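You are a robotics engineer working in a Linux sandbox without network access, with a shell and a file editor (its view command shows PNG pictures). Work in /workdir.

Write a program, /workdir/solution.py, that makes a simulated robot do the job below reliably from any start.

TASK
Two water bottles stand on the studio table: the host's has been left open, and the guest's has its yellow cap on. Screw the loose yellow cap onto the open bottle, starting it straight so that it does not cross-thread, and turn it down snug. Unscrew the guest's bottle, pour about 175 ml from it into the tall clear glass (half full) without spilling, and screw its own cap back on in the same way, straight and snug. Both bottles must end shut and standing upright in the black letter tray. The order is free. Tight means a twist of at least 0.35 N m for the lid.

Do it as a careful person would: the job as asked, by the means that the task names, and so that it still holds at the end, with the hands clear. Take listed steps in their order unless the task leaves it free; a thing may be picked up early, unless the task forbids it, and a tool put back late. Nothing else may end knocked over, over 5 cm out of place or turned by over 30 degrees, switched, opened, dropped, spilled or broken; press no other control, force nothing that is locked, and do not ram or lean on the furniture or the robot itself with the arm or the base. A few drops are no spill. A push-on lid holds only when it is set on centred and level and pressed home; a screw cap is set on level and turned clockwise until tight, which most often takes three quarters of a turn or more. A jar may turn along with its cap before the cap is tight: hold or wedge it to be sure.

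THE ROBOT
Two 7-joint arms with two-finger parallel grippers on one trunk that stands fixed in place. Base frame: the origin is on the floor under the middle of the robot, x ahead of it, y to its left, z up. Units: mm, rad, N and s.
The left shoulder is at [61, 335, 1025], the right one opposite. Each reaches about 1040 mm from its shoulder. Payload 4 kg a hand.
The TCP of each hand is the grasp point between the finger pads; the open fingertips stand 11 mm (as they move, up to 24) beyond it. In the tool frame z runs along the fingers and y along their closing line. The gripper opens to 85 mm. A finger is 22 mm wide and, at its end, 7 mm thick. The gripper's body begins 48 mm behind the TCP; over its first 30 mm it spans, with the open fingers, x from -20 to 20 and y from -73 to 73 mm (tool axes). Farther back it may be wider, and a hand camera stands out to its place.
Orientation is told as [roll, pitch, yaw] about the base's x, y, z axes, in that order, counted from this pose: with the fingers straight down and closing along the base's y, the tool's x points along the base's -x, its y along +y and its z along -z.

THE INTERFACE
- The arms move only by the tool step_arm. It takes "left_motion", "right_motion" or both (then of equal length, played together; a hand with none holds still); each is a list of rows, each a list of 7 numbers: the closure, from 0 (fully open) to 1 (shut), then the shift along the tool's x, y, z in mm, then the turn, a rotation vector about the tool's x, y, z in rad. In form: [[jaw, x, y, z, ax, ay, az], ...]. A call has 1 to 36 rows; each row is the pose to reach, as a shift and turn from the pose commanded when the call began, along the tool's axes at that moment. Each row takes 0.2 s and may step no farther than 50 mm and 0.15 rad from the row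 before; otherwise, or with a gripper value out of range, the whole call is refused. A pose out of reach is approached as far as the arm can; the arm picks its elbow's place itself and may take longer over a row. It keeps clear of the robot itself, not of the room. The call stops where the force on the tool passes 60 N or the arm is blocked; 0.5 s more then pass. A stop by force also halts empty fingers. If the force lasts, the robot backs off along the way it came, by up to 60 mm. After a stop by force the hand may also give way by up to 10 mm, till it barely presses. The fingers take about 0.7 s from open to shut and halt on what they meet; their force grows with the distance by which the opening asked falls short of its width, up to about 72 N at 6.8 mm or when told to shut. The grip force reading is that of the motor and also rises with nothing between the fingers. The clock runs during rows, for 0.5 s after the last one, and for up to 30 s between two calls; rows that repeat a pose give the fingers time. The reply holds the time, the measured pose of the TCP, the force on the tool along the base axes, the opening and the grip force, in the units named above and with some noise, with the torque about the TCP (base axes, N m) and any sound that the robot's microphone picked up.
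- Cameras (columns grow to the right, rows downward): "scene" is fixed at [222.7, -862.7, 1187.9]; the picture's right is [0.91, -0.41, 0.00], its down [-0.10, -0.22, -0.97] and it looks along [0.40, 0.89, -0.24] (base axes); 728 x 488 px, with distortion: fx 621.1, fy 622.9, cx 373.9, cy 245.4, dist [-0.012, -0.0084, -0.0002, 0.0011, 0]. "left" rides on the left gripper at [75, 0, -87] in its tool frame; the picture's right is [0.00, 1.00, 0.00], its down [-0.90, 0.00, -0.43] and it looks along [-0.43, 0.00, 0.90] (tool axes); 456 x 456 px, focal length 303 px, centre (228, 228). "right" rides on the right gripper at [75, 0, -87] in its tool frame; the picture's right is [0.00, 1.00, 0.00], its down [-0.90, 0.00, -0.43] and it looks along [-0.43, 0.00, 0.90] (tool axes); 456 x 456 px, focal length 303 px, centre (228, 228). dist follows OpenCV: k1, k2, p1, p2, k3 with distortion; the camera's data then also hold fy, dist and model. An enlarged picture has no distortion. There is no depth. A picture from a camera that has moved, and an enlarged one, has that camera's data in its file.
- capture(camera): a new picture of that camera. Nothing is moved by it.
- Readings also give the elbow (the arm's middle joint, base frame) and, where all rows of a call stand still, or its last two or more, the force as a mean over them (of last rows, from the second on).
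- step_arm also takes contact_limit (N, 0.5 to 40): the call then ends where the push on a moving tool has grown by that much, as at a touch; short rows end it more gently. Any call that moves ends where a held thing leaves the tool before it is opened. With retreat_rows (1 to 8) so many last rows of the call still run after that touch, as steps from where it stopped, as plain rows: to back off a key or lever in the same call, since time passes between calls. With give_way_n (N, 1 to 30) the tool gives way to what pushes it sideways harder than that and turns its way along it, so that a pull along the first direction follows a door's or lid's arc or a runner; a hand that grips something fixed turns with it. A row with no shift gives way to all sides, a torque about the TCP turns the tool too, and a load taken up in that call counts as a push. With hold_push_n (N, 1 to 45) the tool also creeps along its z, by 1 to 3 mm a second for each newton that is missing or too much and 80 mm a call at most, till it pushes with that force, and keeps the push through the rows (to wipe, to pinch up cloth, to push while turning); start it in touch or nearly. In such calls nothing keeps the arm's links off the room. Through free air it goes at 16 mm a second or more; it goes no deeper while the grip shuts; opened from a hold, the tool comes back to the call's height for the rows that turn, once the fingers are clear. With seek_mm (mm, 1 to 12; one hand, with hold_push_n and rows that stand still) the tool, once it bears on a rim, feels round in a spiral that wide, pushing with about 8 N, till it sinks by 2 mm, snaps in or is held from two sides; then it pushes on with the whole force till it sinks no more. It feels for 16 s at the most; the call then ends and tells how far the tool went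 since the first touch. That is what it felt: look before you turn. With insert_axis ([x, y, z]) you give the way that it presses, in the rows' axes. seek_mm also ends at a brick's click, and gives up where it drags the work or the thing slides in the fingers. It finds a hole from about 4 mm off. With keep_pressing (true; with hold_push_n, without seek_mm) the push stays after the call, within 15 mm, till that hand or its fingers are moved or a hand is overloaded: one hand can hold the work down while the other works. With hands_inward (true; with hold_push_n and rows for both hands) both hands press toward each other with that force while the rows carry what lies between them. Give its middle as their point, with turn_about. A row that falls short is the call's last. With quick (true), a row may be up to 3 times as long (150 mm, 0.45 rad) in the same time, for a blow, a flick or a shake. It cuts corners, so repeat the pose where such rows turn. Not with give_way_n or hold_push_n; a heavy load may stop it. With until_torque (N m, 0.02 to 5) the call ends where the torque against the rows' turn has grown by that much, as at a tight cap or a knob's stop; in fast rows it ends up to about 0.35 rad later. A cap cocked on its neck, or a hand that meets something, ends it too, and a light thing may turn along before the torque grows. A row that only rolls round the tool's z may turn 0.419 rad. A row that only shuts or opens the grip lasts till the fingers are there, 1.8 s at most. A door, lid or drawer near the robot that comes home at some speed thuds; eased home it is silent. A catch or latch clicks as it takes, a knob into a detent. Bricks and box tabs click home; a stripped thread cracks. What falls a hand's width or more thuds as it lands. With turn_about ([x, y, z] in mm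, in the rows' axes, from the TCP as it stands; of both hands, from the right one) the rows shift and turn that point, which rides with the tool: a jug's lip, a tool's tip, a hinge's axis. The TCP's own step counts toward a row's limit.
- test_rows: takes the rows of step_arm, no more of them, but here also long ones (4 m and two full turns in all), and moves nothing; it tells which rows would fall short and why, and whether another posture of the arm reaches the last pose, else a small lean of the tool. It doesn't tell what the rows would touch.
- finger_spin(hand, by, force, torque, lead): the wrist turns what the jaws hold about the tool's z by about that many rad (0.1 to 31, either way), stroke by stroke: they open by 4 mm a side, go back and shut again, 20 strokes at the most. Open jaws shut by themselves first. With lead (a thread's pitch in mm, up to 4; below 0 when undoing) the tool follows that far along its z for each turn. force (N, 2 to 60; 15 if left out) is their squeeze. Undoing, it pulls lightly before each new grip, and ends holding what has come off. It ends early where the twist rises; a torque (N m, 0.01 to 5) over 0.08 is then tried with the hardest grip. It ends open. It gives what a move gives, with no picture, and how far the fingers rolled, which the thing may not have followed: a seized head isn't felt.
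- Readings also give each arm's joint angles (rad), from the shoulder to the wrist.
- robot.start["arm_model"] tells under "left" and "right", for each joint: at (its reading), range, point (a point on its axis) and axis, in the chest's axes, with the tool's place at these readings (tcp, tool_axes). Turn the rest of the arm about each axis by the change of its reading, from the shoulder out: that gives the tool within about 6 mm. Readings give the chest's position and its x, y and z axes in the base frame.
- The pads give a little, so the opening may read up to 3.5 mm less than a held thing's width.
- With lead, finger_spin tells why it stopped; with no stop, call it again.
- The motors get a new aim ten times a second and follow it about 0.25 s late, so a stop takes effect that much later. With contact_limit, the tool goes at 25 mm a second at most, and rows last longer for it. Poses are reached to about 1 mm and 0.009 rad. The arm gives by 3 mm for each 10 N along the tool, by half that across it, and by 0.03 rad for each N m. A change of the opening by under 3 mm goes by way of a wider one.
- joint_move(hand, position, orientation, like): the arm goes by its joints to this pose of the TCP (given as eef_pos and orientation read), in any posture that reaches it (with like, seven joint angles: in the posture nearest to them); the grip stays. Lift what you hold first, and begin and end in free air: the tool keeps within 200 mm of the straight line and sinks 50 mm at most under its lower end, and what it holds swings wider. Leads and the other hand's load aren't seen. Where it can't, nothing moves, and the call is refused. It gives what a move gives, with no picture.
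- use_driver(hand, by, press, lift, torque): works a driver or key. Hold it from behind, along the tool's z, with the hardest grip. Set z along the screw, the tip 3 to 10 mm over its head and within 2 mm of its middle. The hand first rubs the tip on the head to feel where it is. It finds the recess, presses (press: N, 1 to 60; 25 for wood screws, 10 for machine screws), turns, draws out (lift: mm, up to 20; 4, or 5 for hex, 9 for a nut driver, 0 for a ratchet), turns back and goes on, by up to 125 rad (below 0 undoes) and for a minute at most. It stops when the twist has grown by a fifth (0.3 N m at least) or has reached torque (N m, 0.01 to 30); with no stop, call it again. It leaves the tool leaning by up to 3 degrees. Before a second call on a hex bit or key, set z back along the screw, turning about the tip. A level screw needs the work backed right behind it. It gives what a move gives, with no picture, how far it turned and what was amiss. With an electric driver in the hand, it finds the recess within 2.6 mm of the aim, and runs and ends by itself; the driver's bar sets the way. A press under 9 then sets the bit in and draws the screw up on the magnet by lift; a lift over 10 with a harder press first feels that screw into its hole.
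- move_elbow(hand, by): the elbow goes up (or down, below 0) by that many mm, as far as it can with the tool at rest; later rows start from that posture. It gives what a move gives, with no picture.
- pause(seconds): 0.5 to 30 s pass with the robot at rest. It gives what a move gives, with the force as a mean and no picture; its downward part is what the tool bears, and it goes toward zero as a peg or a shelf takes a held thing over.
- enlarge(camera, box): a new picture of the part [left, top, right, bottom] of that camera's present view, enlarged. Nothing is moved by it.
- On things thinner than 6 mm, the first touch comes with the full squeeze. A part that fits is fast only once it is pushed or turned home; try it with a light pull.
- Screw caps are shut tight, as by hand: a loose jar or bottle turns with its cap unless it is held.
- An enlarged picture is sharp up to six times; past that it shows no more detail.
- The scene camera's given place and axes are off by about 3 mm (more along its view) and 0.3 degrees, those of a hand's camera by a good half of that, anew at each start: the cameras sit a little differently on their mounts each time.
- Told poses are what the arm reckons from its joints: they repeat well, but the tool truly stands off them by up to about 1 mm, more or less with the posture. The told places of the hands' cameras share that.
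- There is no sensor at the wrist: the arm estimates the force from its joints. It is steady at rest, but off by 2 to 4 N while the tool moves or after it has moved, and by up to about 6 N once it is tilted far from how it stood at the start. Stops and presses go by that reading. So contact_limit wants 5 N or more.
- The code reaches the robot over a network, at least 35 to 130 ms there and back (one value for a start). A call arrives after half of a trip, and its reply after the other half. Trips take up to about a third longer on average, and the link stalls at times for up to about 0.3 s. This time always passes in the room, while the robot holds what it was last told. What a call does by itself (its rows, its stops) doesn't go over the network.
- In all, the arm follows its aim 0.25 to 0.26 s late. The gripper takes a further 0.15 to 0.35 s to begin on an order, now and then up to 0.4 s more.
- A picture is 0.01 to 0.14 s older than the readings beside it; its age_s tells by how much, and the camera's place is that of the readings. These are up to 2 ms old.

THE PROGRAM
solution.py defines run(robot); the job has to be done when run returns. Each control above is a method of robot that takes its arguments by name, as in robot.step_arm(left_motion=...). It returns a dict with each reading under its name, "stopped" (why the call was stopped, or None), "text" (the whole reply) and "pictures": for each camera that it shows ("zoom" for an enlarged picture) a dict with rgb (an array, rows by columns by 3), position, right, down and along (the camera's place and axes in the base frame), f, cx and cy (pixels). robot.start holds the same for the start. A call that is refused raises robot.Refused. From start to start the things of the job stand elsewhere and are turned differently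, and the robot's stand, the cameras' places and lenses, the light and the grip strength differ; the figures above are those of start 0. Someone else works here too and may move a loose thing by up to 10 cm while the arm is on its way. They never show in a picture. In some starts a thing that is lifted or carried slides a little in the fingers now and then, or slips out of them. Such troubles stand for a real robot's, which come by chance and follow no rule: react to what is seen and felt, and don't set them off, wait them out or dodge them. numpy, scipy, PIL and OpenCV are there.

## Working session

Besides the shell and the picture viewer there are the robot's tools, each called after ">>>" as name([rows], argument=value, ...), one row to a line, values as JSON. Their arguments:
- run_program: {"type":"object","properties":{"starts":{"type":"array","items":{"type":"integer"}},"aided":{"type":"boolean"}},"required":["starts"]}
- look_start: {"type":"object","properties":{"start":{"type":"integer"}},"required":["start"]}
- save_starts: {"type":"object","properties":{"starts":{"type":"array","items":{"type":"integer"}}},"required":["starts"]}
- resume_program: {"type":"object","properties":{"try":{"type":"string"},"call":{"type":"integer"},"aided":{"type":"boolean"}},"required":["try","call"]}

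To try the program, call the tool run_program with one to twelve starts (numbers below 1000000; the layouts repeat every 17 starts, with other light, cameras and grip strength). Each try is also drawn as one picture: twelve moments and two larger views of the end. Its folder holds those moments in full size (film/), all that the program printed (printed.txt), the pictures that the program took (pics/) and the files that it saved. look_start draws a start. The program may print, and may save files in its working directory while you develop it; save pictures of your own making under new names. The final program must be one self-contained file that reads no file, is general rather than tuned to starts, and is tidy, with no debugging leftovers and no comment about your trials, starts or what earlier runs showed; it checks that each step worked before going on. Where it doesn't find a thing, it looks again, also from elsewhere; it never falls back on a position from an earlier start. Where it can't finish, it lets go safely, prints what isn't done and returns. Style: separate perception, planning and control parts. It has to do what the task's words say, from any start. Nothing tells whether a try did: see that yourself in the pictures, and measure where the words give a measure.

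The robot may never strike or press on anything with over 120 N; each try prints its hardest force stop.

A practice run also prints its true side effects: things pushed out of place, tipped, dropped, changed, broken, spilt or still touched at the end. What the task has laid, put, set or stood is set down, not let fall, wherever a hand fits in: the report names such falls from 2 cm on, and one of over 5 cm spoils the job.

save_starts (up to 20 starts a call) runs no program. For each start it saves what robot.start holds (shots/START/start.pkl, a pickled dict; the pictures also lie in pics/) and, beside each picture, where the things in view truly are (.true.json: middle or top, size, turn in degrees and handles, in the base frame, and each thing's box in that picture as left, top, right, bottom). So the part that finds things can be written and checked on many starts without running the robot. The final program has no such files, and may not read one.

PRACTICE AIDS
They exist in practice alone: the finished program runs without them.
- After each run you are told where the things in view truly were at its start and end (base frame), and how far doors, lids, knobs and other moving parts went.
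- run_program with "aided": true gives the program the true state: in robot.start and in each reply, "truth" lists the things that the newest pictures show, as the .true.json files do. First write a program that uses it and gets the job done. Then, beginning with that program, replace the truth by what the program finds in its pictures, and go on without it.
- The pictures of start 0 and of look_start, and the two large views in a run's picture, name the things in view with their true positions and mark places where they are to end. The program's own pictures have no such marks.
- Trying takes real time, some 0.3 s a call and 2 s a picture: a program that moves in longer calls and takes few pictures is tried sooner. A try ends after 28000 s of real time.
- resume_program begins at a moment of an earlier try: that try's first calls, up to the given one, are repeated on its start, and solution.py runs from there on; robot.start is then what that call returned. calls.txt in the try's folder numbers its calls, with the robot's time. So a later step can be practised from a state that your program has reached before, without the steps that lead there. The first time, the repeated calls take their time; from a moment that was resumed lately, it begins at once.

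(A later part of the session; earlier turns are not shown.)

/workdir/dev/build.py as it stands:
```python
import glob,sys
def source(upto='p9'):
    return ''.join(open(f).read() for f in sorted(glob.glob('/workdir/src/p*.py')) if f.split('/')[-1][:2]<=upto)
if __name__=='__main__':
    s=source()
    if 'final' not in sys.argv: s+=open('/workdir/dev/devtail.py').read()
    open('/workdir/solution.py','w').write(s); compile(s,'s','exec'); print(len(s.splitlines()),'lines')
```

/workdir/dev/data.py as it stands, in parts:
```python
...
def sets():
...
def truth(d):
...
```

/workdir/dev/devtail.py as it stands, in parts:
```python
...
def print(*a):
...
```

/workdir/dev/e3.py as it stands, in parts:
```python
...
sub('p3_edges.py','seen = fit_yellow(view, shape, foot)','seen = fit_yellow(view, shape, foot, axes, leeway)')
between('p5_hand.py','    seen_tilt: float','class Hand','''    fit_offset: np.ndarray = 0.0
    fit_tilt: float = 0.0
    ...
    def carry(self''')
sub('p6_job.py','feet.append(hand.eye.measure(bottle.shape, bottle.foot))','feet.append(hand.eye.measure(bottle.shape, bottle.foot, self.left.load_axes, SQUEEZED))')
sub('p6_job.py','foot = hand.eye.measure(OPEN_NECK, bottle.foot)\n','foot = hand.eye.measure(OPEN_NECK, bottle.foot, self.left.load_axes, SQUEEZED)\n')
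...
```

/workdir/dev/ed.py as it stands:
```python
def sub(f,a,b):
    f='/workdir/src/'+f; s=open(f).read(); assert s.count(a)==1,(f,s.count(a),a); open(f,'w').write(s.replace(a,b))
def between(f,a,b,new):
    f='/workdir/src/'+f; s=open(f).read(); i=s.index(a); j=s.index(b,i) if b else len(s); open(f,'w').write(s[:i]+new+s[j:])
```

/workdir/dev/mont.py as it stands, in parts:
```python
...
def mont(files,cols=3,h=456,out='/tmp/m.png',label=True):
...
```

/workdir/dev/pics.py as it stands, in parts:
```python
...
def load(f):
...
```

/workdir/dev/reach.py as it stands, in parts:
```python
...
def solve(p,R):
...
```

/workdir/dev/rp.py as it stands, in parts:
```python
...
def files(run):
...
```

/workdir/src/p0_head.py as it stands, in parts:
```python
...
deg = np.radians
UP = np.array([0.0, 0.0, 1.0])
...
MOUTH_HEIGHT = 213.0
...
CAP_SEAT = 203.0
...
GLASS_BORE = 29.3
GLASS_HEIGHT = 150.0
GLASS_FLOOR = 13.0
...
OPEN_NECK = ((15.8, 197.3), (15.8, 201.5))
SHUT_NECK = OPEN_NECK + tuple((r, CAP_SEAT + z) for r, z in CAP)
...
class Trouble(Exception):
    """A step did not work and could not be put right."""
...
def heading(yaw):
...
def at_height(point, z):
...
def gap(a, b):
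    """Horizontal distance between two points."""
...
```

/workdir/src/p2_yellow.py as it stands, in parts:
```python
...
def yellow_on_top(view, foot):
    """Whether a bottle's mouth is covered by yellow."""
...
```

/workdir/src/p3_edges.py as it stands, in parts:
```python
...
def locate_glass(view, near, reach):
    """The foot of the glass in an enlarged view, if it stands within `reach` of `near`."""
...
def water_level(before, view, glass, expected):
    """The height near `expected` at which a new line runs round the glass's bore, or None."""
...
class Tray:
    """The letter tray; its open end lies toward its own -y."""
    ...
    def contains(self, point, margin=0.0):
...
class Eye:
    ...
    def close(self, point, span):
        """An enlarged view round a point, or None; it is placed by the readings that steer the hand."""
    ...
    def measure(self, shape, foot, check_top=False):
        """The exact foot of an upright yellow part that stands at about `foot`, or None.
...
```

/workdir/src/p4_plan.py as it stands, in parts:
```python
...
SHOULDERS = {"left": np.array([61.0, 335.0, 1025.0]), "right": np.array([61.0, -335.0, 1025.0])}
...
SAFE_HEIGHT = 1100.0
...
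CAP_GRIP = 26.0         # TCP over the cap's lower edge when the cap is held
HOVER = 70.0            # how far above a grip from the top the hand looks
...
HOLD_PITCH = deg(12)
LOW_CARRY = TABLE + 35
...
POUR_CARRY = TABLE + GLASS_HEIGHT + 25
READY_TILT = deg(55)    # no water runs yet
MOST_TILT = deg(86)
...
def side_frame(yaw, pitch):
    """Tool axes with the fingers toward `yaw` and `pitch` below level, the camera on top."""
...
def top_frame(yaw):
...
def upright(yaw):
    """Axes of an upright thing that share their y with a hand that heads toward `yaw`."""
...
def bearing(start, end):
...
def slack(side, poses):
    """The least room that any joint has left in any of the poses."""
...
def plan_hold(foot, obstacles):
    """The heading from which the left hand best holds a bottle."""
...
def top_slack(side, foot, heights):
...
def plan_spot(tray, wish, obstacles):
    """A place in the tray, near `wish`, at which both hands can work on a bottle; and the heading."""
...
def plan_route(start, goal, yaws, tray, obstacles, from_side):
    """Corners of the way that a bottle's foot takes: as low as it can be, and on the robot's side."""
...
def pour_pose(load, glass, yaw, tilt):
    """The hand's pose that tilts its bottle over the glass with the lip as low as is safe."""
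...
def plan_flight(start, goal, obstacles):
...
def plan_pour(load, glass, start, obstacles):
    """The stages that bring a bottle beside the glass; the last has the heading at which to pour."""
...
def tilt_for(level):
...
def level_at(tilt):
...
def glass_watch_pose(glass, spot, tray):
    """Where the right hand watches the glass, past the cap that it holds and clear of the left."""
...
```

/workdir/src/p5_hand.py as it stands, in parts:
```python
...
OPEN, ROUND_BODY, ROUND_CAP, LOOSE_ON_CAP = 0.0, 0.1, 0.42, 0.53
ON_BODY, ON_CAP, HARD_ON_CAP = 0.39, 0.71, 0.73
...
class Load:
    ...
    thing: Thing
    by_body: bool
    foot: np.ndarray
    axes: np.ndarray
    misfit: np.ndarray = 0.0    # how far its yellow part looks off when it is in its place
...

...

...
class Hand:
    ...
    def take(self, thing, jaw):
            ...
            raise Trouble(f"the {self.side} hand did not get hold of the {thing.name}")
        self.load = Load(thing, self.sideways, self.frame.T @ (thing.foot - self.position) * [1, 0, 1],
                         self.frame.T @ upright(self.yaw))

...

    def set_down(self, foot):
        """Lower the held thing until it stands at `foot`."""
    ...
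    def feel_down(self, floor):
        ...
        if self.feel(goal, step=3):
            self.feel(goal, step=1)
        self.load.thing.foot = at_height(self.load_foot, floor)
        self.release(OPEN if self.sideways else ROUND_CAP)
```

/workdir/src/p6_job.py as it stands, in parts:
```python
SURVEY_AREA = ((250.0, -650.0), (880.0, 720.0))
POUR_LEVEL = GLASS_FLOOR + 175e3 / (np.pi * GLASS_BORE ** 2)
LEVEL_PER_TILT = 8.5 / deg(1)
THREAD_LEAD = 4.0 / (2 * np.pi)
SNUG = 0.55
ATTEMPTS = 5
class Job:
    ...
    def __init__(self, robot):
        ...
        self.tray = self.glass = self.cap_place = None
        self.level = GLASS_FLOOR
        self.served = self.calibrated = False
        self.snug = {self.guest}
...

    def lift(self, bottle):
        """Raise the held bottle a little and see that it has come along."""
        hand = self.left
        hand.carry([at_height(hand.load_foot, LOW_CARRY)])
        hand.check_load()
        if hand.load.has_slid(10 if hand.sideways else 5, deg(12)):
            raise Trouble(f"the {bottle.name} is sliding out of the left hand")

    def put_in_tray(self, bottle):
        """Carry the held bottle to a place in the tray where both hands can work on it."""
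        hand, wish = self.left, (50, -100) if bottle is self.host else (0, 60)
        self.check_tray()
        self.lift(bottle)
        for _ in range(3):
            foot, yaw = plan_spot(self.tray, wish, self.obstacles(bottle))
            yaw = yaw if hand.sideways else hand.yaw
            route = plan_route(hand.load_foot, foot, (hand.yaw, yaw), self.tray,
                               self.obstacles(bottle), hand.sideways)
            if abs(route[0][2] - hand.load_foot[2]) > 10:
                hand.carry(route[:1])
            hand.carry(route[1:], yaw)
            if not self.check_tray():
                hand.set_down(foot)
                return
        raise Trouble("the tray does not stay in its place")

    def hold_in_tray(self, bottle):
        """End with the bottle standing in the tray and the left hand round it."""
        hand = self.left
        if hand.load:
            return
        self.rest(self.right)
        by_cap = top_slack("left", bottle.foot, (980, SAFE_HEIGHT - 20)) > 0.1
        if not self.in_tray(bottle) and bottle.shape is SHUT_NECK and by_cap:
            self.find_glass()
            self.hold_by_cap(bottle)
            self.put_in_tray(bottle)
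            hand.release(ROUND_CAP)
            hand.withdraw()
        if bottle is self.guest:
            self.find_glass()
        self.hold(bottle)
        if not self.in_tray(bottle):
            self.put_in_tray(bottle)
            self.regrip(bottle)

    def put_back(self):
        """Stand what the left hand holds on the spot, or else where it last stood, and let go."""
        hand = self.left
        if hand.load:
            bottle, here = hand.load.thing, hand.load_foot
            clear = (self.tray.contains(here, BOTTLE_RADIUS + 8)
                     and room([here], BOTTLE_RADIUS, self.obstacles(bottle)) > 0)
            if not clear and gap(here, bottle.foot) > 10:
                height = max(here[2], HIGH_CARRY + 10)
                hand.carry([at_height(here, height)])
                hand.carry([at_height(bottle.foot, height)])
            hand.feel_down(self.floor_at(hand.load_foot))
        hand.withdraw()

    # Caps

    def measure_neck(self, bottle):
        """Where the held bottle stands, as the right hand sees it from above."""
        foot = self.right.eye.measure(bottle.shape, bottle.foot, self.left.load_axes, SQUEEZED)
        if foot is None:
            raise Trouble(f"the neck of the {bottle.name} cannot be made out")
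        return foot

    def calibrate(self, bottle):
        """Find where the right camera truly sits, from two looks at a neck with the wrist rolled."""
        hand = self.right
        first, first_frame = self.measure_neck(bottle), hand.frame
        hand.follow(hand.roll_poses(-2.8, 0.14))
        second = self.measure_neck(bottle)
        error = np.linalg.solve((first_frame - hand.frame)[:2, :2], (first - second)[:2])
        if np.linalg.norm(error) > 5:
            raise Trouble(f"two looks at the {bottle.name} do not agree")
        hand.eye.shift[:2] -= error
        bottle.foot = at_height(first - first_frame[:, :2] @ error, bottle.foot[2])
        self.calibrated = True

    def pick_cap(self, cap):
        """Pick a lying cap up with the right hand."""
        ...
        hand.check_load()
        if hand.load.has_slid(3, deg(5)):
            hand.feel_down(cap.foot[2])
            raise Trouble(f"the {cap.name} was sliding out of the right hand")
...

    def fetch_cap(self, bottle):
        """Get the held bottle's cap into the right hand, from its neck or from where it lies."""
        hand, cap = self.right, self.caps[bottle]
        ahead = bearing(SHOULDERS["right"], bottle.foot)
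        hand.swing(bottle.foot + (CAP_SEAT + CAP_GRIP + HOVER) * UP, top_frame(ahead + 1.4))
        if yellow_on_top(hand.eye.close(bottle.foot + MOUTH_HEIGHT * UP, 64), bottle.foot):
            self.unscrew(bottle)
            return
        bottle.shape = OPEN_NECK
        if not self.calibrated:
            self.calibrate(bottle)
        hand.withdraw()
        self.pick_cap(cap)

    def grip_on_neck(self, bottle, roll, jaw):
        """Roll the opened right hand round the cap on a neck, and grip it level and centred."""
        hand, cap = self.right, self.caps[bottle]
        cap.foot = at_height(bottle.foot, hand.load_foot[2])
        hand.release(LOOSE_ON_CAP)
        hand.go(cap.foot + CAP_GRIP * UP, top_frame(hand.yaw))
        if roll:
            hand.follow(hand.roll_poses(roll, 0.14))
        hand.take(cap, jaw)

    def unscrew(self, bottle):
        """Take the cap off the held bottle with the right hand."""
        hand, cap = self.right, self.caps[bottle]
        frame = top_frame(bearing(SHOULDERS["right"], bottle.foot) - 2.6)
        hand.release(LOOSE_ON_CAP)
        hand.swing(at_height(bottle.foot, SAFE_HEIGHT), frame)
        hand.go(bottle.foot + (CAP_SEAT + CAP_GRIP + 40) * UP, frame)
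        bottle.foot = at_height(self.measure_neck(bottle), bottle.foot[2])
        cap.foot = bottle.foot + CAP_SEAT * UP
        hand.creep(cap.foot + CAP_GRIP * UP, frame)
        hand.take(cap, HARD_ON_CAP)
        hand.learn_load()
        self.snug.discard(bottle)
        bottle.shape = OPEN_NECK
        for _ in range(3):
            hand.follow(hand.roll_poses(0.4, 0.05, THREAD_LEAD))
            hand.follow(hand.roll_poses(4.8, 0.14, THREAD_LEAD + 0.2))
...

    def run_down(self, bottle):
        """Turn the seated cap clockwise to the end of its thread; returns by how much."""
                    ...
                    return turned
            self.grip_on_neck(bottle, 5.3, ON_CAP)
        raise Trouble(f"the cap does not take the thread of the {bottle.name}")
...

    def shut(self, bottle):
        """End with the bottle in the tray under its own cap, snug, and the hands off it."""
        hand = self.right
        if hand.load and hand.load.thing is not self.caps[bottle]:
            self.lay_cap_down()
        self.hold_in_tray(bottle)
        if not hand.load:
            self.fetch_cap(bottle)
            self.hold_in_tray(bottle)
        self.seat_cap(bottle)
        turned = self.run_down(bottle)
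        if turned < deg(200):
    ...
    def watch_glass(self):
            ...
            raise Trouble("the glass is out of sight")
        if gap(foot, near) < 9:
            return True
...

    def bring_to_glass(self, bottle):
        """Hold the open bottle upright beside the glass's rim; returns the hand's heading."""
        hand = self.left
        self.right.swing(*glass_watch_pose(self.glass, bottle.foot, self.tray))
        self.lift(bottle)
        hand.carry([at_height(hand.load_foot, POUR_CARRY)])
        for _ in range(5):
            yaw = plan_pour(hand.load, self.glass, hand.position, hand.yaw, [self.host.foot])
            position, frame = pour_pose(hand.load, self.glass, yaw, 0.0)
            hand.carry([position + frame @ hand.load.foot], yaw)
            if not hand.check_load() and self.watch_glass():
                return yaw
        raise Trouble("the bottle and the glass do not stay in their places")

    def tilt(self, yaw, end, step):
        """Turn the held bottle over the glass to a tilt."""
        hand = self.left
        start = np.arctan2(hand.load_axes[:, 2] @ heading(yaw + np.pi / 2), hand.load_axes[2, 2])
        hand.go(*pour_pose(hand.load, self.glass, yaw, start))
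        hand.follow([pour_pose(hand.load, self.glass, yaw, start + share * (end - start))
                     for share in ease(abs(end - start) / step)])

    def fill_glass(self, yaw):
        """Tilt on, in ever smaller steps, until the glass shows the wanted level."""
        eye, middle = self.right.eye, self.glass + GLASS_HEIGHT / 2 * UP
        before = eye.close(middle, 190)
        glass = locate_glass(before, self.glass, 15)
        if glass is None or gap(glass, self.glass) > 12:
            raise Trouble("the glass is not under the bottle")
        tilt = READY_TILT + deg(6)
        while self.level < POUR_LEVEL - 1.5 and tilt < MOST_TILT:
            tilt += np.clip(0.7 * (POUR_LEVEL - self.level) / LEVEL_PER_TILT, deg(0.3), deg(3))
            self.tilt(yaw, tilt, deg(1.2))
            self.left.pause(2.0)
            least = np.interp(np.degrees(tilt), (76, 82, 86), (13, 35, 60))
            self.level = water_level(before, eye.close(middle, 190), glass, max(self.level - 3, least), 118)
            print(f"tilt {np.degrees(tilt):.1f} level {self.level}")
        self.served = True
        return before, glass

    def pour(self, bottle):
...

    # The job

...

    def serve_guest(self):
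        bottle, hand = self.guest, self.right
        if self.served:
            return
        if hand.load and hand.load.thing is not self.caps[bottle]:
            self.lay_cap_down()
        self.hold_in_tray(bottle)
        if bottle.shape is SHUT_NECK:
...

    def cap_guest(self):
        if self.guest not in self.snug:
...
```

```bash
cd /workdir/dev && cat > /tmp/e.py <<'EOF'
import sys; sys.path.insert(0,'/workdir/dev')
from ed import *
J='p6_job.py'
sub(J,'''POUR_LEVEL = GLASS_FLOOR + 175e3 / (np.pi * GLASS_BORE ** 2)
LEVEL_PER_TILT = 8.5 / deg(1)
''','')
sub(J,'''        self.level = GLASS_FLOOR
''','')
between(J,'    def lift(self','    def hold_in_tray','''    def lift(self, bottle):
        """Raise the held bottle a little and see that it has come along."""
        hand = self.left
        hand.carry([at_height(hand.load_foot, LOW_CARRY)])
        hand.check_load()
        if hand.load.has_slid(14 if hand.load.by_body else 6):
            raise Trouble(f"the {bottle.name} is sliding out of the left hand")

    def carry_over(self, foot, yaw):
        """Bring the lifted bottle over a place, round or above whatever stands in the way."""
        hand, bottle = self.left, self.left.load.thing
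        here, obstacles = hand.load_foot, self.obstacles(bottle)
        if here[2] > POUR_CARRY - 20:
            bottles = [place for place in obstacles if place is not self.glass]
            hand.fly(plan_flight((here, hand.yaw), (at_height(foot, POUR_CARRY), yaw), bottles))
            return
        route = plan_route(here, foot, (hand.yaw, yaw), self.tray, obstacles, hand.load.by_body)
        if abs(route[0][2] - here[2]) > 10:
            hand.carry(route[:1])
        hand.carry(route[1:], yaw)

    def put_in_tray(self, bottle):
        """Carry the lifted bottle to a place in the tray where both hands can work on it."""
        hand, wish = self.left, (50, -100) if bottle is self.host else (0, 60)
        for _ in range(3):
            foot, yaw = plan_spot(self.tray, wish, self.obstacles(bottle))
            self.carry_over(foot, yaw if hand.load.by_body else hand.yaw)
            if not self.check_tray():
                hand.set_down(foot)
                return
        raise Trouble("the tray does not stay in its place")

''')
between(J,'    def hold_in_tray','    # Caps','''    def hold_in_tray(self, bottle):
        """End with the bottle standing in the tray and the left hand round it."""
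        hand = self.left
        if hand.load:
            return
        self.rest(self.right)
        self.check_tray()
        by_cap = top_slack("left", bottle.foot, (980, SAFE_HEIGHT - 20)) > 0.1
        if not self.in_tray(bottle) and bottle.shape is SHUT_NECK and by_cap:
            self.find_glass()
            self.hold_by_cap(bottle)
            self.lift(bottle)
            self.put_in_tray(bottle)
            hand.release(ROUND_CAP)
            hand.withdraw()
        if bottle is self.guest:
            self.find_glass()
        self.hold(bottle)
        if not self.in_tray(bottle):
            self.lift(bottle)
            self.put_in_tray(bottle)
            self.regrip(bottle)

    def put_back(self):
        """Stand what the left hand holds where it last stood, and let go."""
        hand = self.left
        if hand.load:
            foot = hand.load.thing.foot
            if gap(hand.load_foot, foot) > 25:
                self.carry_over(foot, hand.load.yaw)
            hand.feel_down(foot[2])
        hand.withdraw()

''')
between(J,'    def measure_neck','    def pick_cap','''    def measure_neck(self, bottle):
        """Where a bottle stands, as the right hand sees it from above."""
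        foot = self.right.eye.measure(bottle.shape, bottle.foot)
        if foot is None:
            raise Trouble(f"the neck of the {bottle.name} cannot be made out")
        return foot

    def calibrate(self, bottle):
        """Find where the right camera truly sits, from two looks at a neck with the wrist rolled."""
        hand = self.right
        first, first_frame = self.measure_neck(bottle), hand.frame
        hand.follow(hand.roll_poses(-HALF_ROLL, 0.14))
        second = self.measure_neck(bottle)
        error = np.linalg.solve((first_frame - hand.frame)[:2, :2], (first - second)[:2])
        if np.linalg.norm(error) > 6:
            raise Trouble(f"two looks at the {bottle.name} do not agree")
        hand.eye.place -= [*error, bottle.foot[2] - (first[2] + second[2]) / 2]
        self.calibrated = True

''')
sub(J,'''        if hand.load.has_slid(3, deg(5)):
            hand.feel_down''','''        if hand.load.has_slid(4):
            hand.feel_down''')
between(J,'    def fetch_cap','    def run_down','''    def fetch_cap(self, bottle):
        """Get the held bottle's cap into the right hand, from its neck or from where it lies."""
        hand = self.right
        yaw = bearing(SHOULDERS["right"], bottle.foot) - HALF_ROLL * self.calibrated
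        hand.release(ROUND_CAP)
        hand.swing(bottle.foot + (CAP_SEAT + CAP_GRIP + HOVER) * UP, top_frame(yaw))
        self.left.release(ROUND_BODY)
        capped = yellow_on_top(hand.eye.close(bottle.foot + MOUTH_HEIGHT * UP, 64), bottle.foot)
        bottle.shape = SHUT_NECK if capped else OPEN_NECK
        if not self.calibrated:
            self.calibrate(bottle)
        bottle.foot = at_height(self.measure_neck(bottle), bottle.foot[2])
        self.left.take(bottle, ON_BODY)
        if capped:
            self.unscrew(bottle)
        else:
            hand.withdraw()
            self.pick_cap(self.caps[bottle])

    def grip_on_neck(self, bottle, roll, jaw):
        """Roll the opened right hand round the cap on a neck, and grip it level and centred."""
        hand, cap = self.right, self.caps[bottle]
        cap.foot = at_height(bottle.foot, hand.load_foot[2])
        hand.release(LOOSE_ON_CAP)
        hand.go(cap.foot + CAP_GRIP * UP, top_frame(hand.yaw))
        if roll:
            hand.follow(hand.roll_poses(roll, 0.14))
        hand.take(cap, jaw)

    def unscrew(self, bottle):
        """Take the cap off the held bottle with the right hand, which hovers over it."""
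        hand, cap = self.right, self.caps[bottle]
        frame, cap.foot = top_frame(hand.yaw), bottle.foot + CAP_SEAT * UP
        hand.go(cap.foot + (CAP_GRIP + 20) * UP, frame)
        hand.creep(cap.foot + CAP_GRIP * UP, frame)
        hand.take(cap, HARD_ON_CAP)
        self.snug.discard(bottle)
        bottle.shape = OPEN_NECK
        for _ in range(3):
            hand.follow(hand.roll_poses(0.4, 0.05, THREAD_LEAD))
            hand.follow(hand.roll_poses(2 * HALF_ROLL - 0.4, 0.14, THREAD_LEAD + 0.2))
            if not hand.feel(hand.position + 14 * UP, limit=8):
                break
            self.grip_on_neck(bottle, -2 * HALF_ROLL, HARD_ON_CAP)
        else:
            raise Trouble(f"the cap does not come off the {bottle.name}")
        hand.withdraw()
        hand.learn_load()

    def lower_cap(self, bottle):
        """Lower the held cap onto the neck under it; returns whether it has gone over the mouth."""
        hand = self.right
        goal = hand.pose_for(bottle.foot + (CAP_SEAT - 3) * UP, hand.yaw)
        return any(hand.feel(*goal, step=1.0) and self.cap_is_on(bottle) for _ in range(2))

    def cap_is_on(self, bottle):
        return self.right.load_foot[2] < bottle.foot[2] + CAP_SEAT + 7

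    def seat_cap(self, bottle):
        """Set the held cap level and centred on the neck; the left hand gives the bottle play for that."""
        hand, yaw = self.right, bearing(SHOULDERS["right"], bottle.foot) + HALF_ROLL
        hand.swing(at_height(bottle.foot, SAFE_HEIGHT), top_frame(yaw))
        hand.go(*hand.pose_for(bottle.foot + (CAP_SEAT + HOVER) * UP, yaw))
        self.left.release(ROUND_BODY)
        bottle.foot = at_height(self.measure_neck(bottle), bottle.foot[2])
        hand.check_load()
        above = bottle.foot + (MOUTH_HEIGHT + 4) * UP
        hand.go(*hand.pose_for(above + 12 * UP, yaw))
        hand.check_load()
        hand.go_exactly(*hand.pose_for(above, yaw))
        on = self.lower_cap(bottle)
        self.left.take(bottle, ON_BODY)
        if not on:
            hand.play([(hand.position, hand.frame)] * 3, hold_push_n=8, seek_mm=4)
            if not self.cap_is_on(bottle):
                raise Trouble(f"the cap does not go onto the {bottle.name}")
        if hand.load.has_slid(1.5):
            self.grip_on_neck(bottle, 0.0, ON_CAP)

''')
sub(J,'self.grip_on_neck(bottle, 5.3, ON_CAP)','self.grip_on_neck(bottle, 2 * HALF_ROLL, ON_CAP)')
sub(J,'SNUG = 0.55','HALF_ROLL = 2.6     # how far the right wrist rolls to either side\nSNUG = 0.55')
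sub(J,'''        if gap(foot, near) < 9:''','''        if gap(foot, near) < 14:''')
between(J,'    def bring_to_glass','    # The job','''    def bring_to_glass(self, bottle):
        """Hold the open bottle upright beside the glass's rim; returns the hand's heading."""
        hand = self.left
        self.right.swing(*glass_watch_pose(self.glass, bottle.foot, self.tray))
        self.lift(bottle)
        hand.carry([at_height(hand.load_foot, POUR_CARRY)])
        for _ in range(5):
            stages = plan_pour(hand.load, self.glass, (hand.load_foot, hand.yaw), [self.host.foot])
            hand.fly(stages)
            if not hand.check_load() and self.watch_glass():
                return stages[-1][1]
        raise Trouble("the bottle and the glass do not stay in their places")

    def tilt(self, yaw, end, step):
        """Turn the held bottle over the glass to a tilt, by at most `step` a row."""
        hand = self.left
        start = np.arctan2(hand.load_axis @ heading(yaw + np.pi / 2), hand.load_axis[2])
        hand.go(*pour_pose(hand.load, self.glass, yaw, start))
        hand.follow([pour_pose(hand.load, self.glass, yaw, angle)
                     for angle in np.linspace(start, end, int(abs(end - start) / step) + 2)[1:]])

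    def fill_glass(self, yaw):
        """Pour most of the water, see how high it stands, and top it up."""
        eye, middle = self.right.eye, self.glass + GLASS_HEIGHT / 2 * UP
        before = eye.close(middle, 190)
        glass = locate_glass(before, self.glass, 20)
        if glass is None or gap(glass, self.glass) > 16:
            raise Trouble("the glass is not under the bottle")
        self.tilt(yaw, tilt_for(GLASS_FLOOR) - deg(3), deg(1))
        lag = 0.0
        for goal in (POUR_LEVEL - 40, POUR_LEVEL - 16, POUR_LEVEL, POUR_LEVEL, POUR_LEVEL):
            tilt = tilt_for(goal + lag)
            self.left.check_load()
            self.tilt(yaw, tilt, deg(0.25))
            self.left.pause(5.0)
            expected = level_at(tilt) - lag
            level = water_level(before, eye.close(middle, 190), glass, expected) or expected
            print(f"tilt {np.degrees(tilt):.1f} expected {expected:.1f} level {level:.1f}")
            lag = level_at(tilt) - level
            if level > POUR_LEVEL - 3.5:
                self.served = True
                print(f"The glass holds about {np.pi * GLASS_BORE ** 2 * (level - GLASS_FLOOR) / 1e3:.0f} ml.")
                return
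        raise Trouble("the glass does not fill")

    def pour(self, bottle):
        """Pour from the open, held bottle and stand it in the tray again."""
        hand = self.left
        yaw = self.bring_to_glass(bottle)
        try:
            self.tilt(yaw, READY_TILT, deg(3))
            self.fill_glass(yaw)
        finally:
            if hand.load:
                self.tilt(yaw, READY_TILT, deg(3))
                hand.pause(1.5)
                self.tilt(yaw, 0.0, deg(3))
        self.rest(self.right)
        hand.check_load()
        if self.check_tray():
            self.put_in_tray(bottle)
        else:
            self.carry_over(bottle.foot, hand.load.yaw)
            hand.set_down(bottle.foot)
        self.regrip(bottle)

''')
between(J,'    def serve_guest','    def cap_guest','''    def serve_guest(self):
        if not self.served:
            self.open_up(self.guest)
            self.regrip(self.guest)
            self.pour(self.guest)

''')
sub(J,'''    def shut(self, bottle):
        """End with the bottle in the tray under its own cap, snug, and the hands off it."""
        hand = self.right
        if hand.load and hand.load.thing is not self.caps[bottle]:
            self.lay_cap_down()
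        self.hold_in_tray(bottle)
        if not hand.load:
            self.fetch_cap(bottle)
            self.hold_in_tray(bottle)
        self.seat_cap(bottle)
''','''    def open_up(self, bottle):
        """End with the open bottle in the tray and in the left hand, and its cap in the right."""
        hand = self.right
        if hand.load and hand.load.thing is not self.caps[bottle]:
            self.lay_cap_down()
        self.hold_in_tray(bottle)
        if not hand.load:
            self.fetch_cap(bottle)
            self.hold_in_tray(bottle)

    def shut(self, bottle):
        """End with the bottle in the tray under its own cap, snug, and the hands off it."""
        hand = self.right
        self.open_up(bottle)
        self.seat_cap(bottle)
''')
H='p5_hand.py'
sub(H,'''    by_body: bool
''','''    by_body: bool
    yaw: float                  # the hand's heading when it gripped
''')
sub(H,'''        self.load = Load(thing, self.sideways, self.frame.T @ (thing.foot - self.position) * [1, 0, 1],
                         self.frame.T @ upright(self.yaw))''','''        foot = self.frame.T @ (thing.foot - self.position) * [1, 0, 1]
        self.load = Load(thing, self.sideways, self.yaw, foot, self.frame.T @ upright(self.yaw))''')
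sub(H,'''    def set_down(self''','''    def fly(self, stages):
        for foot, yaw in stages:
            self.carry([foot], yaw)

    def set_down(self''')
sub(H,'''            self.feel(goal, step=1)
''','''            self.feel(goal, step=1)
        if self.load_foot[2] > floor + 45:
            raise Trouble(f"something is in the way of the {self.load.thing.name}")
''')
EOF
python3 /tmp/e.py && sed -i 's/_trace(.fit_yellow.*/_trace("fit_yellow", lambda r, v, sh, foot, *a: f"{len(sh)} {_f(r[0])} d{_f(r[0]-foot)} sup {r[1]:.2f}")/' devtail.py && python3 build.py && cat > t_plan3.py <<'EOF'
from data import *
import time,build; exec(build.source('p6'))
np.set_printoptions(precision=0,suppress=True,linewidth=190)
dg=lambda a:int(round(np.degrees(a)))
rng=np.random.default_rng(0); seen=set()
for s,d in sets():
    T=truth(d); P={k:at_height(v['centre'],750) for k,v in T.items()}; tray=Tray(P['T'],deg(T['T']['yaw'])); t0=time.time()
    out=[]
    for k in range(6):
        G=P['G']+(k>0)*rng.uniform(40,100)*heading(rng.uniform(0,6.3))
        if tray.contains(G,-40) or gap(G,P['B'])<75: continue
        try:
            f,ys=plan_spot(tray,(50,-100),[P['B'],G])
            g,yg=plan_spot(tray,(0,60),[f,G]); yg=plan_hold(g,[f,G])
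            F=side_frame(yg,HOLD_PITCH); load=Load(None,True,yg,F.T@(-115*UP),F.T@upright(yg))
            t1=time.time(); st=plan_pour(load,G,(at_height(g,POUR_CARRY),yg),[f]); t1=time.time()-t1
            sl=slack('left',[pour_pose(load,G,st[1][1],t) for t in np.linspace(0,MOST_TILT,9)])
            plan_flight(st[1],(at_height(g,POUR_CARRY),yg),[f])
            out.append(f'{dg(yg)}/{dg(st[0][1])}/{dg(st[1][1])} {sl:.2f}')
        except Trouble as e: out.append(f'FAIL {e} {G[:2]}')
    print(s,P['G'][:2],' | '.join(out),f'{t1:.1f}s')
EOF
python3 t_plan3.py
```

```text
1668 lines
1 [585. 425.] -70/-68/-65 0.27 | -70/-65/-60 0.31 | -70/-68/-65 0.30 | -70/-68/-65 0.37 | -70/-68/-65 0.28 | -70/-65/-60 0.30 0.2s
2 [626. 401.] -75/-70/-65 0.28 | -75/-65/-55 0.31 | -70/-70/-65 0.36 | -75/-70/-65 0.27 | -75/-68/-60 0.30 | -75/-70/-65 0.38 0.3s
3 [452. 237.] -90/-90/-80 0.26 | -65/-65/-70 0.34 | -90/-92/-95 0.28 | -90/-88/-85 0.31 | -90/-90/-90 0.33 | -90/-90/-75 0.26 0.2s
4 [678. 453.] -70/-65/-60 0.27 | -70/-60/-50 0.31 | -70/-60/-50 0.32 | -70/-60/-50 0.32 | -70/-65/-60 0.31 | -70/-68/-65 0.26 0.3s
5 [491. 319.] -75/-78/-80 0.32 | -75/-75/-70 0.29 | -80/-72/-65 0.37 | -75/-75/-65 0.38 | -80/-80/-80 0.38 | -75/-75/-65 0.41 0.3s
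6 [476. 216.] -20/-53/-85 0.38 | -90/-90/-90 0.32 | -90/-90/-90 0.31 | -75/-75/-75 0.32 | -75/-75/-70 0.31 | -75/-75/-70 0.28 0.3s
7 [507. 399.] -70/-70/-65 0.35 | -65/-68/-70 0.29 | -75/-70/-65 0.31 | -60/-60/-70 0.32 | -60/-60/-70 0.36 | -70/-68/-65 0.37 0.3s
8 [593. 439.] -70/-65/-60 0.31 | -70/-68/-65 0.26 | -70/-68/-65 0.31 | -70/-65/-60 0.31 | -70/-68/-65 0.27 | -70/-65/-60 0.32 0.3s
9 [563. 483.] -70/-63/-55 0.31 | -70/-68/-65 0.29 | -70/-60/-50 0.27 | -70/-65/-60 0.29 | -70/-65/-60 0.30 | -70/-65/-60 0.27 0.3s
10 [572. 373.] -70/-68/-65 0.34 | -70/-68/-65 0.29 | -70/-68/-65 0.30 | -65/-65/-75 0.31 | -70/-68/-65 0.26 | -70/-68/-65 0.26 0.3s
11 [546. 535.] -70/-60/-50 0.30 | -65/-65/-60 0.27 | -70/-58/-45 0.28 | -70/-55/-40 0.29 | -70/-58/-45 0.29 | -70/-63/-55 0.30 0.3s
12 [517. 515.] -75/-65/-55 0.28 | -75/-75/-50 0.30 | -65/-65/-65 0.30 | -75/-60/-45 0.29 | -65/-65/-65 0.26 | -75/-60/-45 0.29 0.2s
13 [474. 277.] -20/-55/-90 0.29 | -20/-55/-90 0.31 | -20/-55/-90 0.32 | -20/-55/-90 0.28 | -90/-90/-80 0.26 | -20/-58/-95 0.33 0.3s
14 [459. 442.] -80/-75/-70 0.26 | -80/-70/-60 0.27 | -75/-70/-65 0.29 | -80/-72/-65 0.29 | -80/-70/-60 0.24 | -75/-75/-70 0.30 0.3s
15 [573. 421.] -70/-68/-65 0.28 | -70/-65/-60 0.32 | -70/-63/-55 0.32 | -70/-68/-65 0.37 | -70/-68/-65 0.27 | -65/-65/-65 0.40 0.3s
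16 [390. 465.] -65/-65/-70 0.24 | -75/-75/-75 0.26 | -75/-75/-55 0.26 | -70/-70/-70 0.29 | -90/-90/-70 0.28 | -90/-78/-65 0.29 0.3s
17 [626. 311.] -70/-68/-65 0.39 | -70/-68/-65 0.42 | -70/-68/-65 0.32 | -70/-68/-65 0.29 0.3s
```

>>> run_program(starts=[3,5,6,7,8,13], aided=true)

```text
start 3: the program ran to its end; ended at 543 s after 314 calls; force stops 0; side effects: none; picture: runs/014_start3/film.png
truly, at the start (base frame, mm): water bottle middle [584.0, -368.0, 856.0], turned 15.0 degrees; letter tray middle [570.0, -50.0, 782.0], turned 0.0 degrees; water bottle middle [657.0, 201.0, 856.0], turned 175.0 degrees; tall glass middle [452.0, 237.0, 825.0], turned -3.0 degrees; lid middle [657.0, 201.0, 960.0], turned 175.0 degrees; lid middle [500.0, -320.0, 756.0], turned -90.0 degrees; guest boom swivel middle [754.0, 121.0, 847.0], turned to -0.0 degrees (shut 0.0, open 40.0)
truly, at the end (base frame, mm): water bottle middle [622.0, -151.0, 860.0], turned 33.0 degrees; letter tray middle [570.0, -50.0, 782.0], turned 0.0 degrees; water bottle middle [569.0, -1.0, 860.0], turned 172.0 degrees; tall glass middle [452.0, 237.0, 825.0], turned -3.0 degrees
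truly, parts that move: guest boom swivel turns from 0 (shut) to 40 (open) degrees: -0 at the start, -0 to -0 on the way, -0 at the end; host boom swivel turns from 0 (shut) to 40 (open) degrees: -0 at the start, -0 to -0 on the way, -0 at the end; guest gain knob turns from 0 (shut) to 270 (open) degrees: 135 at the start, 135 to 135 on the way, 135 at the end; guest fader slides from 0 (shut) to 60 (open) mm: 60 at the start, 60 to 60 on the way, 60 at the end; guest mute button slides from 0 (shut) to 2 (open) mm: -0 at the start, -0 to -0 on the way, -0 at the end; host fader slides from 0 (shut) to 60 (open) mm: 60 at the start, 60 to 60 on the way, 60 at the end; host boom arm turns from 0 (shut) to 45 (open) degrees: -0 at the start, -0 to -0 on the way, -0 at the end; guest boom arm turns from 0 (shut) to 45 (open) degrees: -0 at the start, -0 to -0 on the way, -0 at the end
Trouble: the host's cap slipped out of the right hand.
The host's cap is 31 mm from where it was.
The host's bottle is shut: 270 degrees, 0.56 N m.
The glass holds about 179 ml.
The guest's cap has slid by 2.5 mm.
The guest's bottle is shut: 261 degrees, 0.56 N m.
The job is done.

start 5: the program ran to its end; ended at 472 s after 277 calls; force stops 0; side effects: none; picture: runs/014_start5/film.png
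truly, at the start (base frame, mm): water bottle middle [499.0, -348.0, 856.0], turned 90.0 degrees; letter tray middle [470.0, -50.0, 782.0], turned 0.0 degrees; water bottle middle [431.0, 191.0, 856.0], turned -111.0 degrees; tall glass middle [491.0, 319.0, 825.0], turned -110.0 degrees; lid middle [431.0, 191.0, 960.0], turned -111.0 degrees; guest boom swivel middle [654.0, 121.0, 847.0], turned to -0.0 degrees (shut 0.0, open 40.0); sticky notes middle [680.0, 235.0, 755.0], turned -84.0 degrees
truly, at the end (base frame, mm): water bottle middle [519.0, -153.0, 860.0], turned 110.0 degrees; letter tray middle [470.0, -50.0, 782.0], turned 0.0 degrees; water bottle middle [439.0, 5.0, 860.0], turned -120.0 degrees; tall glass middle [491.0, 319.0, 825.0], turned -110.0 degrees; lid middle [519.0, -153.0, 964.0], turned 179.0 degrees
truly, parts that move: guest boom swivel turns from 0 (shut) to 40 (open) degrees: -0 at the start, -0 to -0 on the way, -0 at the end; dial turns from 0 (shut) to 355 (open) degrees: 0 at the start, 0 to 0 on the way, 0 at the end; host boom swivel turns from 0 (shut) to 40 (open) degrees: -0 at the start, -0 to -0 on the way, -0 at the end; guest fader slides from 0 (shut) to 60 (open) mm: 60 at the start, 60 to 60 on the way, 60 at the end; guest mute button slides from 0 (shut) to 2 (open) mm: -0 at the start, -0 to -0 on the way, -0 at the end; guest gain knob turns from 0 (shut) to 270 (open) degrees: 135 at the start, 135 to 135 on the way, 135 at the end; host boom arm turns from 0 (shut) to 45 (open) degrees: -0 at the start, -0 to -0 on the way, -0 at the end
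The host's cap has slid by 4.3 mm.
The host's bottle is shut: 275 degrees, 0.73 N m.
The guest's bottle has slid by 6.7 mm.
The glass holds about 213 ml.
The guest's cap has slid by 7.1 mm.
The guest's bottle is shut: 256 degrees, 0.65 N m.
The job is done.

start 6: the program ran to its end; ended at 457 s after 255 calls; force stops 0; side effects: none; picture: runs/014_start6/film.png
truly, at the start (base frame, mm): water bottle middle [591.0, -337.0, 856.0], turned -105.0 degrees; letter tray middle [520.0, -50.0, 782.0], turned 0.0 degrees; water bottle middle [637.0, 196.0, 856.0], turned -14.0 degrees; tall glass middle [476.0, 216.0, 825.0], turned 24.0 degrees; lid middle [637.0, 196.0, 960.0], turned -14.0 degrees
truly, at the end (base frame, mm): water bottle middle [570.0, -151.0, 860.0], turned -90.0 degrees; letter tray middle [520.0, -50.0, 782.0], turned 0.0 degrees; water bottle middle [471.0, -52.0, 860.0], turned -14.0 degrees; tall glass middle [476.0, 216.0, 825.0], turned 24.0 degrees; lid middle [471.0, -52.0, 964.0], turned 22.0 degrees; lid middle [570.0, -151.0, 964.0], turned -179.0 degrees
truly, parts that move: guest boom swivel turns from 0 (shut) to 40 (open) degrees: -0 at the start, -0 to -0 on the way, -0 at the end; host boom swivel turns from 0 (shut) to 40 (open) degrees: -0 at the start, -0 to -0 on the way, -0 at the end; guest fader slides from 0 (shut) to 60 (open) mm: 60 at the start, 60 to 60 on the way, 60 at the end; guest mute button slides from 0 (shut) to 2 (open) mm: -0 at the start, -0 to -0 on the way, -0 at the end; guest gain knob turns from 0 (shut) to 270 (open) degrees: 135 at the start, 135 to 135 on the way, 135 at the end; host boom arm turns from 0 (shut) to 45 (open) degrees: -0 at the start, -0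 to -0 on the way, -0 at the end; guest boom arm turns from 0 (shut) to 45 (open) degrees: -0 at the start, -0 to -0 on the way, -0 at the end; dial turns from 0 (shut) to 355 (open) degrees: 0 at the start, 0 to 0 on the way, 0 at the end
The host's bottle is shut: 271 degrees, 0.59 N m.
The glass holds about 182 ml.
The guest's bottle is shut: 263 degrees, 0.56 N m.
The job is done.

start 7: the program ran to its end; ended at 577 s after 317 calls; force stops 0; side effects: none; picture: runs/014_start7/film.png
truly, at the start (base frame, mm): water bottle middle [639.0, -307.0, 856.0], turned -177.0 degrees; letter tray middle [540.0, 50.0, 782.0], turned -5.0 degrees; water bottle middle [660.0, 288.0, 856.0], turned 96.0 degrees; tall glass middle [507.0, 399.0, 825.0], turned -76.0 degrees; lid middle [500.0, -270.0, 756.0], turned -90.0 degrees; lid middle [660.0, 288.0, 960.0], turned 96.0 degrees; host boom swivel middle [764.0, -187.0, 847.0], turned to -0.0 degrees (shut 0.0, open 40.0)
truly, at the end (base frame, mm): water bottle middle [582.0, -52.0, 860.0], turned 166.0 degrees; letter tray middle [540.0, 50.0, 782.0], turned -5.0 degrees; water bottle middle [494.0, 76.0, 860.0], turned 94.0 degrees; tall glass middle [507.0, 399.0, 825.0], turned -76.0 degrees
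truly, parts that move: host boom swivel turns from 0 (shut) to 40 (open) degrees: -0 at the start, -0 to -0 on the way, -0 at the end; dial turns from 0 (shut) to 355 (open) degrees: 0 at the start, 0 to 0 on the way, 0 at the end; guest fader slides from 0 (shut) to 60 (open) mm: 60 at the start, 60 to 60 on the way, 60 at the end; guest mute button slides from 0 (shut) to 2 (open) mm: -0 at the start, -0 to -0 on the way, -0 at the end; guest gain knob turns from 0 (shut) to 270 (open) degrees: 135 at the start, 135 to 135 on the way, 135 at the end; host boom arm turns from 0 (shut) to 45 (open) degrees: -0 at the start, -0 to -0 on the way, -0 at the end; host gain knob turns from 0 (shut) to 270 (open) degrees: 135 at the start, 135 to 135 on the way, 135 at the end; guest boom swivel turns from 0 (shut) to 40 (open) degrees: -0 at the start, -0 to -0 on the way, -0 at the end
The host's cap has slid by 6.5 mm.
The host's bottle is shut: 268 degrees, 0.64 N m.
Trouble: the guest's bottle is not to be seen in the left hand.
The glass holds about 177 ml.
The guest's cap has slid by 5.5 mm.
The guest's bottle is shut: 259 degrees, 0.56 N m.
The job is done.

start 8: the program ran to its end; ended at 521 s after 290 calls; force stops 0; side effects: none; picture: runs/014_start8/film.png
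truly, at the start (base frame, mm): water bottle middle [571.0, -360.0, 856.0], turned -159.0 degrees; letter tray middle [520.0, -50.0, 782.0], turned 0.0 degrees; water bottle middle [611.0, 234.0, 856.0], turned 161.0 degrees; tall glass middle [593.0, 439.0, 825.0], turned 179.0 degrees; lid middle [611.0, 234.0, 960.0], turned 161.0 degrees; guest boom swivel middle [704.0, 121.0, 847.0], turned to -0.0 degrees (shut 0.0, open 40.0)
truly, at the end (base frame, mm): water bottle middle [572.0, -150.0, 860.0], turned -141.0 degrees; letter tray middle [521.0, -50.0, 782.0], turned 0.0 degrees; water bottle middle [527.0, 19.0, 860.0], turned 162.0 degrees; tall glass middle [593.0, 439.0, 825.0], turned 179.0 degrees; lid middle [572.0, -150.0, 964.0], turned 166.0 degrees
truly, parts that move: guest boom swivel turns from 0 (shut) to 40 (open) degrees: -0 at the start, -0 to -0 on the way, -0 at the end; dial turns from 0 (shut) to 355 (open) degrees: 0 at the start, 0 to 0 on the way, 0 at the end; host boom swivel turns from 0 (shut) to 40 (open) degrees: -0 at the start, -0 to -0 on the way, -0 at the end; guest fader slides from 0 (shut) to 60 (open) mm: 60 at the start, 60 to 60 on the way, 60 at the end; guest mute button slides from 0 (shut) to 2 (open) mm: -0 at the start, -0 to -0 on the way, -0 at the end; guest gain knob turns from 0 (shut) to 270 (open) degrees: 135 at the start, 135 to 135 on the way, 135 at the end; host boom arm turns from 0 (shut) to 45 (open) degrees: -0 at the start, -0 to -0 on the way, -0 at the end; guest boom arm turns from 0 (shut) to 45 (open) degrees: -0 at the start, -0 to -0 on the way, -0 at the end
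The host's bottle is shut: 271 degrees, 0.75 N m.
The guest's bottle has slid by 27.0 mm.
Trouble: the guest's bottle is sliding out of the left hand.
The guest's bottle has slid by 3.4 mm.
The glass holds about 185 ml.
The guest's bottle is shut: 263 degrees, 0.66 N m.
The job is done.

start 13: the program ran to its end; ended at 498 s after 291 calls; force stops 0; side effects: none; picture: runs/014_start13/film.png
truly, at the start (base frame, mm): water bottle middle [533.0, -377.0, 856.0], turned 102.0 degrees; letter tray middle [520.0, -100.0, 782.0], turned 0.0 degrees; water bottle middle [612.0, 142.0, 856.0], turned 81.0 degrees; tall glass middle [474.0, 277.0, 825.0], turned 75.0 degrees; lid middle [612.0, 142.0, 960.0], turned 81.0 degrees; guest boom swivel middle [704.0, 71.0, 847.0], turned to -0.0 degrees (shut 0.0, open 40.0); lid middle [450.0, -370.0, 756.0], turned -90.0 degrees
truly, at the end (base frame, mm): water bottle middle [572.0, -201.0, 860.0], turned 116.0 degrees; letter tray middle [520.0, -100.0, 782.0], turned 0.0 degrees; water bottle middle [530.0, -52.0, 860.0], turned 85.0 degrees; tall glass middle [474.0, 277.0, 825.0], turned 75.0 degrees; lid middle [572.0, -201.0, 964.0], turned -176.0 degrees
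truly, parts that move: guest boom swivel turns from 0 (shut) to 40 (open) degrees: -0 at the start, -0 to -0 on the way, -0 at the end; dial turns from 0 (shut) to 355 (open) degrees: 0 at the start, 0 to 0 on the way, 0 at the end; host boom swivel turns from 0 (shut) to 40 (open) degrees: -0 at the start, -0 to -0 on the way, -0 at the end; host boom arm turns from 0 (shut) to 45 (open) degrees: -0 at the start, -0 to -0 on the way, -0 at the end; guest fader slides from 0 (shut) to 60 (open) mm: 60 at the start, 60 to 60 on the way, 60 at the end; guest mute button slides from 0 (shut) to 2 (open) mm: -0 at the start, -0 to -0 on the way, -0 at the end; guest gain knob turns from 0 (shut) to 270 (open) degrees: 135 at the start, 135 to 135 on the way, 135 at the end; guest boom arm turns from 0 (shut) to 45 (open) degrees: -0 at the start, -0 to -0 on the way, -0 at the end
The host's bottle is shut: 270 degrees, 0.63 N m.
The guest's bottle has slid by 4.1 mm.
The guest's bottle has slid by 4.6 mm.
The glass holds about 175 ml.
The guest's bottle has slid by 3.3 mm.
The guest's bottle is shut: 258 degrees, 0.58 N m.
The job is done.
```

```bash
cd /workdir/dev; for s in 3 5 6 7 8 13; do echo "== $s: $(grep -h '>>> tilt' ../runs/014_start$s/log.txt | cut -c10- | tr '\n' '|') $(tail -1 ../runs/014_start$s/log.txt)"; done; python3 - <<'EOF'
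import rp
from mont import mont
out=[]
for s in (3,5,6,7,8,13):
    F=rp.files(f'014_start{s}'); ns=[n for n,(f,w) in F.items() if w.endswith('fill_glass/close/enlarged')]
    print(s,ns); out.append(F[ns[-1]][0])
F=rp.files('014_start5'); out+=[F[n][0] for n,(f,w) in F.items() if w.endswith('fill_glass/close/enlarged')]
mont(out,6,330)
EOF
```

```text
== 3: 77.5 expected 37.9 level 37.5|81.7 expected 61.9 level 67.5|83.0 expected 77.9 level 79.5| END wall 1508
== 5: 77.5 expected 37.9 level 37.0|81.8 expected 61.9 level 64.0|83.5 expected 77.9 level 60.0|85.4 expected 77.9 level 92.0| END wall 1524
== 6: 77.5 expected 37.9 level 36.5|81.9 expected 61.9 level 62.0|83.8 expected 77.9 level 80.5| END wall 1385
== 7: 77.5 expected 37.9 level 40.0|81.3 expected 61.9 level 60.5|83.5 expected 77.9 level 78.5| END wall 1657
== 8: 77.5 expected 37.9 level 39.5|81.4 expected 61.9 level 62.0|83.4 expected 77.9 level 81.5| END wall 1482
== 13: 77.5 expected 37.9 level 40.0|81.3 expected 61.9 level 60.0|83.6 expected 77.9 level 78.0| END wall 1460
3 [230, 238, 243, 248]
5 [194, 202, 207, 212, 217]
6 [181, 189, 194, 199]
7 [236, 244, 249, 254]
8 [210, 218, 223, 228]
13 [181, 189, 194, 199]
```

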